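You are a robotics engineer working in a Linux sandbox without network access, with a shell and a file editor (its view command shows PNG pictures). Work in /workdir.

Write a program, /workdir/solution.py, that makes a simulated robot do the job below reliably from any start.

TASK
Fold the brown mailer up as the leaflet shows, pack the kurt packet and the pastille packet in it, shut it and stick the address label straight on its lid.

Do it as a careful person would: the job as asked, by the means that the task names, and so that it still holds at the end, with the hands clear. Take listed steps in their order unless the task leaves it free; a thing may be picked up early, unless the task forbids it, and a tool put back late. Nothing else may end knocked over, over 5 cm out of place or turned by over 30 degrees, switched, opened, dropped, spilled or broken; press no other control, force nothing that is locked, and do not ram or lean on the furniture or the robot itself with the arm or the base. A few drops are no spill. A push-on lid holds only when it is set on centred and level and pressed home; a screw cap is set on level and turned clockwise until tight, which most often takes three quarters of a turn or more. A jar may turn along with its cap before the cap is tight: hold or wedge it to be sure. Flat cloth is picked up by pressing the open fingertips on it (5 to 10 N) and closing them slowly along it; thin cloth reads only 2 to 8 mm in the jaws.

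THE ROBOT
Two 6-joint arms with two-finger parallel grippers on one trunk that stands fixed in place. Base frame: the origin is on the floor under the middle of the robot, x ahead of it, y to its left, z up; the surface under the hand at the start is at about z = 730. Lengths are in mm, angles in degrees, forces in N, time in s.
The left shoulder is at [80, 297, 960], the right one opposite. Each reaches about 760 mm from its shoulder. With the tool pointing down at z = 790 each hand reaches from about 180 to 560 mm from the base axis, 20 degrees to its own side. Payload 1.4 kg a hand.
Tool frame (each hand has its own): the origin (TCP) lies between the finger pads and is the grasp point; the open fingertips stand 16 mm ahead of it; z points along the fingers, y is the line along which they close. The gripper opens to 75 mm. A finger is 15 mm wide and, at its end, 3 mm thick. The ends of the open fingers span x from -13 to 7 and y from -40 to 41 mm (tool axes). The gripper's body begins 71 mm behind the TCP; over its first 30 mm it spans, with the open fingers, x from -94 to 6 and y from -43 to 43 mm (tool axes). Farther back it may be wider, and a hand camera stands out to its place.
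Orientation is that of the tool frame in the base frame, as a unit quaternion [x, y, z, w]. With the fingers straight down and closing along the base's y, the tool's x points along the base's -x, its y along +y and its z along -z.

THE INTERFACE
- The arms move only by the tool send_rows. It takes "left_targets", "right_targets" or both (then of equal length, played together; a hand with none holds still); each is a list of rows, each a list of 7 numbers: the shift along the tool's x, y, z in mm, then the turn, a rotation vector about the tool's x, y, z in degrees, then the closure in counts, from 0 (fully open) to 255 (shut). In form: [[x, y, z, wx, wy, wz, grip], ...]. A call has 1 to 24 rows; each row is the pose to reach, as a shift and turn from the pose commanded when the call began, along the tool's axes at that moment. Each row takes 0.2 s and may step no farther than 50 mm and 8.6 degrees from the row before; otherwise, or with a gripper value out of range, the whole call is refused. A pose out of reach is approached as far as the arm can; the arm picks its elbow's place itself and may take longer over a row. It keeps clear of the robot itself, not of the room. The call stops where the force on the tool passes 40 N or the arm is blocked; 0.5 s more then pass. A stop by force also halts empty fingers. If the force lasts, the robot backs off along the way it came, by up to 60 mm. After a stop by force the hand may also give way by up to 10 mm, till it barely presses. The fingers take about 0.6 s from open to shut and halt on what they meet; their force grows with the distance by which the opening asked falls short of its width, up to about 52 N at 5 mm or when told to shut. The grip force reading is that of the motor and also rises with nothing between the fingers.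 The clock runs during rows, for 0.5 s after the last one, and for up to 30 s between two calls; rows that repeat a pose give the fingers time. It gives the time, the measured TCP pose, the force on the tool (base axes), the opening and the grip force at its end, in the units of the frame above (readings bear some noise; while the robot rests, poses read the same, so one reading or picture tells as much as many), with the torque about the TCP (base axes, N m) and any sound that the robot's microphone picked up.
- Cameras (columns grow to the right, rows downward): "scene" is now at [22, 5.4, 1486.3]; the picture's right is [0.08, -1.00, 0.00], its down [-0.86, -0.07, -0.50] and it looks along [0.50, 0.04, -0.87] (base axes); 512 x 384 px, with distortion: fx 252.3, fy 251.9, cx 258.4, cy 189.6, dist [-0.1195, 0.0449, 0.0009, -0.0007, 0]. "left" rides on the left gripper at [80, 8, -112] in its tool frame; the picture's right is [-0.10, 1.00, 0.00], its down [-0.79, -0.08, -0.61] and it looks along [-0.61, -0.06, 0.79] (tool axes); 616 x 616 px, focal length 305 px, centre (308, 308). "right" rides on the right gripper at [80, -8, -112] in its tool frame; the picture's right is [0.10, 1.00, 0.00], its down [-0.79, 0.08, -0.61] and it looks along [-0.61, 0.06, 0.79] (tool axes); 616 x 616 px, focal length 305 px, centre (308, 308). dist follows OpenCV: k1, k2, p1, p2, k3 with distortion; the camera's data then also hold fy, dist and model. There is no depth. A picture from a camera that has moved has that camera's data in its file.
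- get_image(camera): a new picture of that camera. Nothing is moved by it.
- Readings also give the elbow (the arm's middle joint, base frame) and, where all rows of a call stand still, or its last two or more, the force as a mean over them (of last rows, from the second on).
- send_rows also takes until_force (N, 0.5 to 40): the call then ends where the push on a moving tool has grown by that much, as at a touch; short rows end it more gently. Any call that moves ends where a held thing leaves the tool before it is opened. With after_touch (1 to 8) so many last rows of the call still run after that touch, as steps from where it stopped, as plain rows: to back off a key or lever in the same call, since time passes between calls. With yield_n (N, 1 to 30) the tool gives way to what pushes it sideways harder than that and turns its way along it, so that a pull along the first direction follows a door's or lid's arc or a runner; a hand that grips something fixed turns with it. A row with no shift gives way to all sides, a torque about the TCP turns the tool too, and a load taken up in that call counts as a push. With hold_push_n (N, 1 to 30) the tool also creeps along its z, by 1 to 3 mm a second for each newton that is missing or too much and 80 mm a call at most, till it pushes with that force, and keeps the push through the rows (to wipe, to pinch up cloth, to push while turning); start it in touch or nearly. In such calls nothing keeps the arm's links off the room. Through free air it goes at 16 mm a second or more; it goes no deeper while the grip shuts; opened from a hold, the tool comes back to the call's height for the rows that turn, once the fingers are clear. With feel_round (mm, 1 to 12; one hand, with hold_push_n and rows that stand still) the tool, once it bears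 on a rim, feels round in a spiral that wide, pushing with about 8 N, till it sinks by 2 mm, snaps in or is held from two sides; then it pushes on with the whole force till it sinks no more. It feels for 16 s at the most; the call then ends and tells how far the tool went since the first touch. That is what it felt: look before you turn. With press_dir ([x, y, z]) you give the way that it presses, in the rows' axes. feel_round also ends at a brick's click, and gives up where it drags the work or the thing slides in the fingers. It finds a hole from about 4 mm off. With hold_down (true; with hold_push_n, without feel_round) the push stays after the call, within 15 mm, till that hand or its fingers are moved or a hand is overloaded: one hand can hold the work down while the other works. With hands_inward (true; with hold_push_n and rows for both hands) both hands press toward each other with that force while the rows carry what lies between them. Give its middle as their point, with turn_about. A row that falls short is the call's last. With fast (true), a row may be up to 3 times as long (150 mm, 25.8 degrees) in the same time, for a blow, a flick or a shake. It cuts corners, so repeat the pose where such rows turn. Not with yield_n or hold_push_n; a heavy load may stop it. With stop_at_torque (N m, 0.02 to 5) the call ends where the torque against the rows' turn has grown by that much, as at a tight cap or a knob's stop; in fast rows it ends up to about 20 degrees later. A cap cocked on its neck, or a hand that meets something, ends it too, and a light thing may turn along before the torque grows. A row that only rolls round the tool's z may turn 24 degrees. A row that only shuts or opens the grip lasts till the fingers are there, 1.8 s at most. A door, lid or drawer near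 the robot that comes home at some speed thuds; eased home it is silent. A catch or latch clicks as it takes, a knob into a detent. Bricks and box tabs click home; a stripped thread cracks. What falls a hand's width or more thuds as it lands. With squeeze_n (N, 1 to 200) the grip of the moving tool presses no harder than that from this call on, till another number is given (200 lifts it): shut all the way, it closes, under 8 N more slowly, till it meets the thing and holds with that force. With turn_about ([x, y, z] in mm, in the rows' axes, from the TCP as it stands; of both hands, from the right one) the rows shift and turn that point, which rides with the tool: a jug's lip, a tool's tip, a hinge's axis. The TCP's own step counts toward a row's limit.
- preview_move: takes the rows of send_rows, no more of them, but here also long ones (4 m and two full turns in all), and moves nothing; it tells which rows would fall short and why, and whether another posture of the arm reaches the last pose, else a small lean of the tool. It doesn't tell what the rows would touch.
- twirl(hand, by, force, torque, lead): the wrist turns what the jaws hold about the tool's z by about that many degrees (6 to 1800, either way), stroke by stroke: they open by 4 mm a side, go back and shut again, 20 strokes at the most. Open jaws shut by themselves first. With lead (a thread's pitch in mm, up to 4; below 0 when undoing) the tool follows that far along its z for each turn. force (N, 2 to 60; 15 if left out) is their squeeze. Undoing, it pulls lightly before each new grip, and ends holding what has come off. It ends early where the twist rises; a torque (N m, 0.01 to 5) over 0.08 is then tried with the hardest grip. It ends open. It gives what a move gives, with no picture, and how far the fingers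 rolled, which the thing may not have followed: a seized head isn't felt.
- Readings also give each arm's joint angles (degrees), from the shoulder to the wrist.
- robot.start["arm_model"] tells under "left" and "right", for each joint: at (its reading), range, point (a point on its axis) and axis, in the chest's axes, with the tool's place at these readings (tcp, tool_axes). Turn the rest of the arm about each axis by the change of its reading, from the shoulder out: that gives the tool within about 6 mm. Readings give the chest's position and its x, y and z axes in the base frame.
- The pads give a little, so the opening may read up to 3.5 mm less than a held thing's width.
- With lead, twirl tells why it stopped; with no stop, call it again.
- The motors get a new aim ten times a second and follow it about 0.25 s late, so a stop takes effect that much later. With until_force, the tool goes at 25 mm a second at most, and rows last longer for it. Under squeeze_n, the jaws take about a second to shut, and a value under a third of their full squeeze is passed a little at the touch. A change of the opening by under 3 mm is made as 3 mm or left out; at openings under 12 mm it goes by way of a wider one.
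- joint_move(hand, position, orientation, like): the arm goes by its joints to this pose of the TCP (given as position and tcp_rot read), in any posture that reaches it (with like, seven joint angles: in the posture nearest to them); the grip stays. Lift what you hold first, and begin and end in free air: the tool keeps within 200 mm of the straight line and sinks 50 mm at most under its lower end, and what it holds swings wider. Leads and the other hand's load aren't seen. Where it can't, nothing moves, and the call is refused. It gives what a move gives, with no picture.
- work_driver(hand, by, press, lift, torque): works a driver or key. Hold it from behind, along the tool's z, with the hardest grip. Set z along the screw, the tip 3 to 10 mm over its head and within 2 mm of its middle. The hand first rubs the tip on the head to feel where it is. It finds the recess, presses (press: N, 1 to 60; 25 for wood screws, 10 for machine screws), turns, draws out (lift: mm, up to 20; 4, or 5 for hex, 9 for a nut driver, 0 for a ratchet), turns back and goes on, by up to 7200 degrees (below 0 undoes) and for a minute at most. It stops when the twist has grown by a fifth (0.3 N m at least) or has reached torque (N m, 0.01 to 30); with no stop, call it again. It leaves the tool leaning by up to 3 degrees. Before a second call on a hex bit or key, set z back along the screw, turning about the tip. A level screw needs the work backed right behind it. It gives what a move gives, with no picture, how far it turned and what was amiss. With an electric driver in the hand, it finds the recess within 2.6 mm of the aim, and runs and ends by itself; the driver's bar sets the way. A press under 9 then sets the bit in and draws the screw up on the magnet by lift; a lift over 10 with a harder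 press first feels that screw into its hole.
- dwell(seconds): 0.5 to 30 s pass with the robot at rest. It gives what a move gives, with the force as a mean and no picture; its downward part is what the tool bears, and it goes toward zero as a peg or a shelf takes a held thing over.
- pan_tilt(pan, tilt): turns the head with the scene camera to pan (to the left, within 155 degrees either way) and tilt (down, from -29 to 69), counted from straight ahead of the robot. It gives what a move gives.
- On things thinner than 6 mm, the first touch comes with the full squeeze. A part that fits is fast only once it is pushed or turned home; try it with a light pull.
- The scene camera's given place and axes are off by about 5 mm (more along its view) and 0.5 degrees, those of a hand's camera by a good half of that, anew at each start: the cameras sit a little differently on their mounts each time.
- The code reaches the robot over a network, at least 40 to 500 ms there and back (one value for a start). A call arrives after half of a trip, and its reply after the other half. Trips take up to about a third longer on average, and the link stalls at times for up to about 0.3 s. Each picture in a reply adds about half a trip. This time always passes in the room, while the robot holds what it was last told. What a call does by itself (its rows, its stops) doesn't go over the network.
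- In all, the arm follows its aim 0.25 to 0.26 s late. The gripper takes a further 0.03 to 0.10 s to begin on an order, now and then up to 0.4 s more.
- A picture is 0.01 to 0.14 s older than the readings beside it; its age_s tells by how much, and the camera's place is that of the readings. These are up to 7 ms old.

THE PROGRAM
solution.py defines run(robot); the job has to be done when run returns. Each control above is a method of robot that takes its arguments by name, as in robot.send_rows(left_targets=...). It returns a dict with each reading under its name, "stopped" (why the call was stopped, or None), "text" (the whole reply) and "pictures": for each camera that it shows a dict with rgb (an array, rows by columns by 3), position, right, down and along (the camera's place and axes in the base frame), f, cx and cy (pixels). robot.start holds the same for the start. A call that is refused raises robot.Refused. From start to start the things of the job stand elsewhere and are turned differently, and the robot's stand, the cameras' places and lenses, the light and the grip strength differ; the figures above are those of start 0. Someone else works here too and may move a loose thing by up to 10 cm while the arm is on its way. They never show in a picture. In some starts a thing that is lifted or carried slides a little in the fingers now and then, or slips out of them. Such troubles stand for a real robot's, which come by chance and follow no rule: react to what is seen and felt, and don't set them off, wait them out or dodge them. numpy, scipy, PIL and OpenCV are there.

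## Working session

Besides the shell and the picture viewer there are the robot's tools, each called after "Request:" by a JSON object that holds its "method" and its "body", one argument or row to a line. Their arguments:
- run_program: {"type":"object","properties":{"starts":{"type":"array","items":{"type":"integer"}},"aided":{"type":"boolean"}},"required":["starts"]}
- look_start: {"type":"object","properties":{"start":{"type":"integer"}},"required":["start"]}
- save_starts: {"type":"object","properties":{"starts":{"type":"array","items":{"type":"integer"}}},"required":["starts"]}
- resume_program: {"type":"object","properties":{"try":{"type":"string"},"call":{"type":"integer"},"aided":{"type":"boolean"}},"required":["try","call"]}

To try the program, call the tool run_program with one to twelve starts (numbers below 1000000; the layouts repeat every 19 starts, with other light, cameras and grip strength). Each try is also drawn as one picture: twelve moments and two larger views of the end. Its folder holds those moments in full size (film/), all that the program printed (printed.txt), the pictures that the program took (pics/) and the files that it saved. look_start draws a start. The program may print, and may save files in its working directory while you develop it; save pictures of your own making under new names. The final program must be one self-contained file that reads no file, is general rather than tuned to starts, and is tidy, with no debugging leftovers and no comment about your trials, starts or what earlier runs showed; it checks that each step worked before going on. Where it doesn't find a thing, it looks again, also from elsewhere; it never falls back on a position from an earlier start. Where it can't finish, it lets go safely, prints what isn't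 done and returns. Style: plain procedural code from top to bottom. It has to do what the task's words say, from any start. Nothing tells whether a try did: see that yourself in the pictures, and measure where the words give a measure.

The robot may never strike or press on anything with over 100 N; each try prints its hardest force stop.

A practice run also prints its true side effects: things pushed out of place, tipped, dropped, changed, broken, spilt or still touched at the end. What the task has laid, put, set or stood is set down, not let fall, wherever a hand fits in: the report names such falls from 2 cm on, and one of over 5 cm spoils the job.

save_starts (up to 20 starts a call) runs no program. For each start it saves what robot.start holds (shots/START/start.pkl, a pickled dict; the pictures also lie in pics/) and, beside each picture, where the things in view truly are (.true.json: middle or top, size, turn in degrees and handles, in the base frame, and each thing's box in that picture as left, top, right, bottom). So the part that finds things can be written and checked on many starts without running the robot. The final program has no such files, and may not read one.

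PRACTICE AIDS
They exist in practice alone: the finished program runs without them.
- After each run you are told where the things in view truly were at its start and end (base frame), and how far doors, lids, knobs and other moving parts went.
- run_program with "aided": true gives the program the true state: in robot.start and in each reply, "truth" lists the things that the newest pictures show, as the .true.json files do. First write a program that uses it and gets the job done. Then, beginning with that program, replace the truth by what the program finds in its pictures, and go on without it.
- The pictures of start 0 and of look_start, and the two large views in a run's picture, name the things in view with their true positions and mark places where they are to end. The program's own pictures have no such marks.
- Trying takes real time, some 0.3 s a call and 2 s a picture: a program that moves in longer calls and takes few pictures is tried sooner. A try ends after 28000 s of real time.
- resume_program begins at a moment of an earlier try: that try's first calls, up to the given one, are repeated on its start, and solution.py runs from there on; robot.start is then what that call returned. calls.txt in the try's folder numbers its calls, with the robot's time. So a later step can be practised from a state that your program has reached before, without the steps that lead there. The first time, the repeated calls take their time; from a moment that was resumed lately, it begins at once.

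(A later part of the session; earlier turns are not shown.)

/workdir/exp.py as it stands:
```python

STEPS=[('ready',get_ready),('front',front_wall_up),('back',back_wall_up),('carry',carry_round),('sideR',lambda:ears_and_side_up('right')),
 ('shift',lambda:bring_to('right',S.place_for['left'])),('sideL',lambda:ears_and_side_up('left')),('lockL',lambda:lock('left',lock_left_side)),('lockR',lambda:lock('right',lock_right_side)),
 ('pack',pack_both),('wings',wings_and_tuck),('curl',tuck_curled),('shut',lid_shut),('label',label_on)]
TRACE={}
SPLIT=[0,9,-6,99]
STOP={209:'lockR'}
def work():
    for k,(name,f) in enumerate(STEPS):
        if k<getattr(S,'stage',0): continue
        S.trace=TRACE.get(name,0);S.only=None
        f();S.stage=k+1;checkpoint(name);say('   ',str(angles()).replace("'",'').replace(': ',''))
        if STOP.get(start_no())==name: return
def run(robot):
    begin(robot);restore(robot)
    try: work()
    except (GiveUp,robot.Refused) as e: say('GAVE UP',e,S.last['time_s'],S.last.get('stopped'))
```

View /tmp/m.png

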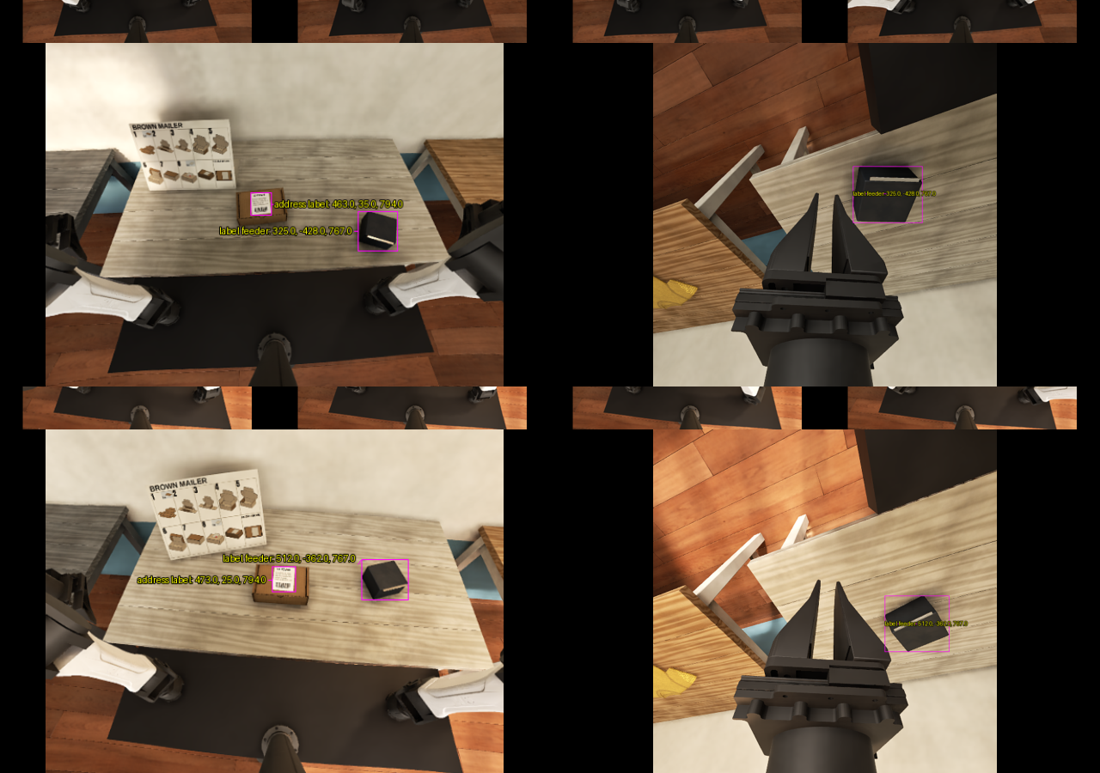

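```bash
cd /workdir; wc -l src/*.py exp.py; cat src/a_arm.py
```

```text
   411 src/a_arm.py
    84 src/b_model.py
   165 src/c_see.py
   180 src/d_calib.py
   173 src/dev.py
   108 src/e_things.py
   306 src/f_drag.py
   414 src/g_fold.py
   173 src/h_pack.py
    92 src/i_label.py
    83 src/j_run.py
    17 exp.py
  2206 total
"""Folds the brown mailer, packs the two packets, shuts it and sticks the label on its lid."""
from types import SimpleNamespace

import cv2
import numpy as np
from scipy.ndimage import map_coordinates
from scipy.optimize import least_squares
from scipy.spatial import cKDTree
from scipy.spatial.transform import Rotation as Rot

S = SimpleNamespace()  # what the program knows of the robot and the room
TABLE = 730.0
UP = np.array([0.0, 0.0, 1.0])


class GiveUp(Exception):
    """A step could not be done."""


class Stopped(GiveUp):
    """The robot ended a move by itself."""


# ---------------------------------------------------------------- geometry

def vec(*v):
    return np.array(v, float)


def unit(v):
    return np.asarray(v, float) / np.linalg.norm(v)


def sin(a):
    return np.sin(np.radians(a))


def cos(a):
    return np.cos(np.radians(a))


def wrap(a, period=360.0):
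    return (a + period / 2) % period - period / 2


def rx(a):
    c, s = cos(a), sin(a)
    return np.array([[1, 0, 0], [0, c, -s], [0, s, c]])


def ry(a):
    c, s = cos(a), sin(a)
    return np.array([[c, 0, s], [0, 1, 0], [-s, 0, c]])


def rz(a):
    c, s = cos(a), sin(a)
    return np.array([[c, -s, 0], [s, c, 0], [0, 0, 1]])


def turn(rotvec):
    return Rot.from_rotvec(np.array(rotvec, float), degrees=True).as_matrix()


def turn_of(R):
    return Rot.from_matrix(R).as_rotvec(degrees=True)


def pose(p, R):
    T = np.eye(4)
    T[:3, :3], T[:3, 3] = R, p
    return T


def inverse(T):
    return pose(-T[:3, :3].T @ T[:3, 3], T[:3, :3].T)


def apply(T, P):
    return np.asarray(P, float) @ T[:3, :3].T + T[:3, 3]


def nudge(x, pivot=(0, 0, 0)):
    """A small turn x[:3] about the pivot, then a shift x[3:]."""
    R = turn(x[:3])
    return pose(pivot - R @ pivot + x[3:6], R)


def tool(z, y):
    """The tool's axes with the fingers along z, closing as nearly along y as can be."""
    z = unit(z)
    y = unit(y - z * (z @ y))
    return np.column_stack([np.cross(y, z), y, z])


def robust_fit(residuals, x, scales, plain):
    """Gauss-Newton steps that discount misses beyond each scale in turn, but for the last few, plain, ones."""
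    for scale in scales:
        r = residuals(x)
        J = np.column_stack([(residuals(x + d) - r) / 0.01 for d in 0.01 * np.eye(len(x))])
        step = np.zeros(len(x))
        for _ in range(6):
            weight = 1 / (1 + ((r + J @ step) / scale) ** 2)
            weight[len(r) - plain:] = 1
            step = -np.linalg.solve((J.T * weight) @ J + 1e-9 * np.eye(len(x)), (J.T * weight) @ r)
        x = x + step
    return x


DOWN = tool([0, 0, -1], [0, 1, 0])


# ---------------------------------------------------------------- the arms

SIDE = {'left': 1.0, 'right': -1.0}
OTHER = {'left': 'right', 'right': 'left'}
Q_LOW, Q_HIGH = vec(-148, -88, 22, -88, 2, -118), vec(173, 118, 175, 88, 178, 118)
UPPER_ARM, FOREARM, ELBOW_SET, WRIST = 264.0, 245.0, 60.0, 74.0
HAND, HAND_MASS = vec(44.2, 0, 166.4), vec(26, 0, 76)
PLAY = vec(0.35, 1.28, 1.02, 0.95, 0.95, 0.85)  # degrees by which friction holds a joint back
SAG = vec(0, 0.17, 0.22, 0, 0.15, 0)
STIFFNESS = vec(80, 80, 80, 10, 10, 10)  # N m per radian
FLEX = 0.08  # the gears give by this much more, unseen by the readings
DROOP = 0.00056  # degrees for each kg mm
TIP, PALM = vec(4.5, 0, 16), vec(5, 0, -71)


def shoulder(h):
    return vec(60, 300 * SIDE[h], 960)


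def reach_to(h, p):
    return np.linalg.norm((p - shoulder(h))[:2])


def chain(h, q):
    """The tool's pose as the robot reckons it, and a point on and the direction of each axis."""
    s = SIDE[h]
    R1 = rz(-s * q[0])
    R2 = R1 @ ry(q[1])
    R3 = R2 @ ry(q[2])
    R4 = R3 @ ry(q[3])
    R5 = R4 @ rx(-s * (q[4] - 90))
    R6 = R5 @ rz(-s * q[5])
    P = np.cumsum([shoulder(h), R1[:, 0] * 20, R2[:, 2] * UPPER_ARM, R3 @ [-ELBOW_SET, 0, FOREARM],
                   R4[:, 2] * WRIST, np.zeros(3)], axis=0)
    axes = np.array([-s * UP, R1[:, 1], R1[:, 1], R1[:, 1], -s * R4[:, 0], -s * R5[:, 2]])
    return pose(P[5] + R6 @ HAND, R6), P, axes


def plain_joints(h, T):
    """The joint angles that give this pose by the robot's own reckoning."""
    s, R = SIDE[h], T[:3, :3]
    w = T[:3, 3] - R @ HAND - shoulder(h)
    heading = np.degrees(np.arctan2(w[1], w[0]))
    M = rz(-heading) @ R
    side = -np.degrees(np.arcsin(np.clip(M[1, 2], -1, 1)))
    pitch = np.degrees(np.arctan2(M[0, 2], M[2, 2])) % 360
    N = (ry(pitch) @ rx(side)).T @ M
    roll = np.degrees(np.arctan2(N[1, 0], N[0, 0]))
    r, z = np.hypot(w[0], w[1]) - 20 - WRIST * sin(pitch), w[2] - WRIST * cos(pitch)
    fore = np.hypot(FOREARM, ELBOW_SET)
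    bend = np.arccos(np.clip((r * r + z * z - UPPER_ARM ** 2 - fore ** 2) / (2 * UPPER_ARM * fore), -1, 1))
    q2 = np.degrees(np.arctan2(r, z) - np.arctan2(fore * np.sin(bend), UPPER_ARM + fore * np.cos(bend)))
    q3 = np.degrees(bend + np.arctan2(ELBOW_SET, FOREARM))
    return vec(-s * heading, q2, q3, pitch - q2 - q3, 90 - s * side, -s * roll)


def droop(q):
    """Degrees by which the arm's own weight bends its gears."""
    elbow = UPPER_ARM * sin(q[1])
    wrist = FOREARM * sin(q[1] + q[2]) - ELBOW_SET * cos(q[1] + q[2])
    beyond = 2.1 * wrist + 145 * sin(q[1] + q[2] + q[3])
    pitch = q[1] + q[2] + q[3]
    hand = rx(90 - q[4]) @ rz(-q[5]) @ HAND_MASS
    levers = np.cross([(0, 1, 0), (-1, 0, 0), rx(90 - q[4]) @ -UP], [hand + WRIST * UP, hand, hand]) @ vec(sin(pitch), 0, -cos(pitch))
    return DROOP * np.r_[0, 3.3 * elbow + beyond, beyond, 10 * levers]


def tool_pose(h, q, err=None):
    """Where the tool truly is at these readings; err holds the joints' and the mount's errors."""
    err = S.err[h] if err is None else err
    return nudge(err[6:12], shoulder(h)) @ chain(h, q + droop(q) + err[:6])[0]


def joints_for(h, p, R, point=TIP):
    """The readings at which that point of the tool truly is at p, with the axes R."""
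    err = S.err[h]
    q = plain_joints(h, inverse(nudge(err[6:12], shoulder(h))) @ pose(p - R @ point, R)) - err[:6]
    return q - droop(q - droop(q))


def joint_margin(q):
    return min((q - Q_LOW).min(), (Q_HIGH - q).min())


def margin_of(h, w):
    return joint_margin(joints_for(h, w.p, w.R, TIP if w.point is None else w.point))


def joints(h):
    return np.delete(np.array(S.last[h + '_joint angles'], float), 2)


def give(h, arm):
    """Degrees by which each motor has to lead so that the tool bears the wanted force."""
    T, P, axes = chain(h, arm.aim + S.err[h][:6])
    return np.degrees(np.cross(axes, apply(T, arm.point) - P) @ arm.force / 1000 / STIFFNESS)


def true_joints(h):
    return joints(h) - FLEX * give(h, S.arm[h])


def where(h, point=None):
    return apply(tool_pose(h, true_joints(h)), S.arm[h].point if point is None else point)


def width(h):
    return S.last[h + '_gripper_width']


def counts(opening):
    return int(np.clip(round(255 * (1 - opening / 75)), 0, 255))


def balls(h, q, opening):
    """Balls (x, y, z, radius) that stand for the fingers (the first six), the hand and the forearm."""
    T, P, _ = chain(h, q + droop(q) + S.err[h][:6])
    y = opening / 2
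    hand = [(x, s * (y + dy), z, r) for x, dy, z, r in ((4, 1, 13, 3), (-5, 3, -8, 11), (-16, 4, -35, 18)) for s in (1, -1)]
    hand += [(x, 25 * s, -82, 21) for x in (-15, -73) for s in (1, -1)]
    hand += [(-44, 0, -115, 35), (-44, 0, -165, 35), (20, 0, -118, 14), (50, 0, -118, 14), (80, 0, -116, 24)]
    hand = np.array(hand, float)
    arm = [P[4], P[3]] + [P[2] + (P[3] - P[2]) * t for t in (0, 0.25, 0.5, 0.75)]
    middles = apply(nudge(S.err[h][6:12], shoulder(h)), np.vstack([apply(T, hand[:, :3]), arm]))
    return np.column_stack([middles, np.r_[hand[:, 3], [38] * len(arm)]])


def gap_to_block(B, low, high):
    return (np.linalg.norm(np.maximum(np.maximum(low - B[:, :3], B[:, :3] - high), 0), axis=1) - B[:, 3]).min()


def gap_to_stand(h, B):
    column = gap_to_block(B[:-5], shoulder(h) - (0, 0, 100), shoulder(h) + (0, 0, 40)) - 55
    return min(column, gap_to_block(B, vec(-300, -400, 805), vec(168, 400, 897)))


def gap_to_things(B):
    """From these balls to the feeder and to the foot of the leaflet."""
    return (np.hypot(on_map(S.clear, B), np.maximum(0, B[:, 2] - TABLE - 75)) - B[:, 3]).min()


def gap_between(A, B):
    return (np.linalg.norm(A[:, None, :3] - B[None, :, :3], axis=2) - A[:, None, 3] - B[None, :, 3]).min()


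def room(h, p, R, opening=0.0, point=TIP, others=None):
    """Millimetres to spare in this pose: to the joints' ends, the robot's stand, the table, other balls."""
    q = joints_for(h, p, R, point)
    B = balls(h, q, opening)
    spare = [4 * (joint_margin(q) - 3), gap_to_stand(h, B) - 20, 2 * ((B[6:, 2] - B[6:, 3]).min() - TABLE - 8), gap_to_things(B) - 7]
    return min(spare if others is None else spare + [gap_between(B, others) - 15])


def lean(heading, angle, roll=0.0):
    """A tool whose top leans by angle toward heading; at roll 0 the camera is on that side too."""
    return rz(heading + 180) @ ry(-angle) @ rz(roll) @ DOWN


def take_readings_as_aim(h):
    arm = S.arm[h]
    arm.aim, arm.lead, arm.trim, arm.force = joints(h), np.zeros(6), np.zeros(6), np.zeros(3)
    arm.sent = chain(h, arm.aim)[0]


def way(p, R, force=(0, 0, 0), opening=None, point=None, step=30.0, swing=6.0, hold=0):
    """A place for a point of the tool, the force to bear there, and mm and degrees a row."""
    return SimpleNamespace(p=np.array(p, float), R=R, force=np.array(force, float), opening=opening,
                           point=point, step=step, swing=swing, hold=hold)


def plan_rows(h, ways):
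    """Aims that lead the soft joints by their friction and by the give under the force."""
    arm, rows = SimpleNamespace(**vars(S.arm[h])), []
    for w in ways:
        arm.point = arm.point if w.point is None else np.array(w.point, float)
        arm.opening = arm.opening if w.opening is None else w.opening
        T = tool_pose(h, arm.aim)
        p0, R0, force0 = apply(T, arm.point), T[:3, :3], arm.force
        swing = turn_of(R0.T @ w.R)
        n = max(1, int(np.ceil(max(np.linalg.norm(w.p - p0) / w.step, np.linalg.norm(swing) / w.swing) - 1e-3)))
        for t in np.minimum(np.arange(1, n + w.hold + 1) / n, 1):
            q = joints_for(h, p0 + (w.p - p0) * t, R0 @ turn(swing * t), arm.point)
            if joint_margin(q) < 0:
                say('beyond reach', h, w.p, q)
            arm.lead = np.clip(arm.lead + 6 * (q - arm.aim), -PLAY, PLAY)
            arm.aim, arm.force = q, force0 + (w.force - force0) * t
            arm.sent = chain(h, np.clip(q + arm.lead + arm.trim - SAG + (1 + FLEX) * give(h, arm), Q_LOW, Q_HIGH))[0]
            rows.append(SimpleNamespace(**vars(arm)))
    return rows


def go(ways, **options):
    """Moves the hands named in ways together; False if the robot stopped on the way."""
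    plans = {h: plan_rows(h, w if isinstance(w, list) else [w]) for h, w in ways.items()}
    longest = 3 if options.get('fast') else 1
    rows = [{h: S.arm[h] for h in plans}]
    for i in range(max(map(len, plans.values()))):
        before, after = rows[-1], {h: plan[min(i, len(plan) - 1)] for h, plan in plans.items()}
        steps = {h: inverse(before[h].sent) @ after[h].sent for h in plans}
        parts = max(max(np.linalg.norm(D[:3, 3]) / 49, np.linalg.norm(turn_of(D[:3, :3])) / 8.4) for D in steps.values())
        parts = max(1, int(np.ceil(parts / longest)))
        for t in np.arange(1, parts + 1) / parts:
            rows.append({h: SimpleNamespace(**vars(after[h])) for h in plans})
            for h, D in steps.items():
                rows[-1][h].sent = before[h].sent @ pose(D[:3, 3] * t, turn(turn_of(D[:3, :3]) * t))
    for i in range(1, len(rows), 24):
        part, targets = rows[i:i + 24], {}
        for h in plans:
            steps = [inverse(S.arm[h].sent) @ row[h].sent for row in part]
            targets[h + '_targets'] = [D[:3, 3].tolist() + turn_of(D[:3, :3]).tolist() + [counts(row[h].opening)]
                                       for D, row in zip(steps, part)]
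        heard(S.robot.send_rows(**targets, **options))
        S.arm.update(part[-1])
        if S.last['stopped']:
            for h in SIDE:
                take_readings_as_aim(h)
                S.unsure.add(h)
            return False
    return True


def stay(h, **changes):
    """A way that keeps the hand's present aim."""
    arm = S.arm[h]
    T = tool_pose(h, arm.aim)
    return way(apply(T, arm.point), T[:3, :3], **{'force': arm.force, **changes})


def route(h, p, R, opening=None, point=TIP, over=0.0):
    """Long rows through free air: up to the height over, across with each joint turning the short way, down to p."""
    T = tool_pose(h, S.arm[h].aim)
    start, end = (np.r_[v[:2], max(v[2], over)] for v in (apply(T, point), np.array(p, float)))
    q0, q1 = joints_for(h, start, T[:3, :3], point), joints_for(h, end, R, point)
    swing = np.linalg.norm(turn_of(T[:3, :3].T @ R))
    n = 1 + int(np.ceil(max(np.linalg.norm(end - start) / 70, abs(q1 - q0).max() / 15, swing / 14)))
    ways = [way(start, T[:3, :3], point=point, step=45)] if over > apply(T, point)[2] + 1 else []
    for t in np.interp(np.arange(1, n + 1), [0, 1, n - 1, n], [0, 0.5, n - 1.5, n - 1]) / (n - 1) if n > 2 else (0.5, 1):
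        place, axes = start + (end - start) * t, tool_pose(h, q0 + (q1 - q0) * t)[:3, :3]
        place[0] += max(0, 25 - gap_to_stand(h, balls(h, joints_for(h, place, axes, point), 75))) * (t < 1)
        ways.append(way(place, axes, opening=opening, point=point, step=120, swing=22))
    return ways + [way(p, R, step=35)]


def fly(routes):
    """Takes hands along routes; one of two waits for the other where they would come too close."""
    if len(routes) == 2:
        bodies = {h: [balls(h, arm.aim, arm.opening) for arm in [S.arm[h]] + plan_rows(h, routes[h])] for h in SIDE}

        def gap(choice):
            late, wait = choice
            A, B = bodies[late][:1] * wait + bodies[late], bodies[OTHER[late]]
            return min(30, *(gap_between(A[min(i, len(A) - 1)], B[min(i, len(B) - 1)]) for i in range(1, max(len(A), len(B))))) - wait / 2

        late, wait = max(((h, wait) for wait in (0, 2, 4, 7, 11) for h in SIDE), key=gap)
        routes = {**routes, late: [stay(late)] * wait + routes[late]}
    if not go(routes, fast=True):
        raise Stopped('an arm met something on its way')


def settle(*hands, within=1.2):
    """Corrects each joint by its reading till hands that touch nothing are at their aims."""
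    for _ in range(3):
        off = [h for h in hands if np.linalg.norm(where(h) - stay(h).p) > within]
        for h in off:
            arm = S.arm[h]
            miss = arm.aim - joints(h)
            miss[abs(miss) < 0.14] = 0
            short = miss * arm.lead > 0.95 * abs(miss) * PLAY
            arm.trim = arm.trim + np.clip(miss, -1, 1) * short
            arm.lead = np.where(miss == 0, arm.lead, np.sign(miss) * PLAY)
        if off:
            go({h: stay(h, hold=1) for h in off})


def anchor(h):
    """After a stop, makes the robot's commanded pose known again; the hand must be in free air."""
    arm = S.arm[h]
    T = chain(h, arm.aim)[0]
    heard(S.robot.joint_move(hand=h, position=T[:3, 3].tolist(), orientation=Rot.from_matrix(T[:3, :3]).as_quat().tolist(),
                             like=np.insert(arm.aim, 2, 0).tolist()))
    arm.sent, arm.lead, arm.trim = T, np.zeros(6), np.zeros(6)
    S.unsure.discard(h)


def heard(reply):
    S.last = reply
    S.clicks += reply['text'].count('click')
    note(reply)


def begin(robot):
    S.robot, S.last, S.unsure, S.clicks, S.locked, S.rounds = robot, robot.start, set(), 0, set(), []
    S.err = {'left': np.zeros(18), 'right': np.zeros(18), 'scene': np.zeros(6)}
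    S.mount = {h: inverse(pose(S.last[h + '_position'], Rot.from_quat(S.last[h + '_tcp_rot']).as_matrix()))
               @ given_pose(S.last['pictures'][h]) for h in SIDE if 'pictures' in S.last and h in S.last['pictures']}
    S.arm = {h: SimpleNamespace(point=TIP, opening=75.0) for h in SIDE}
    for h in SIDE:
        take_readings_as_aim(h)
```

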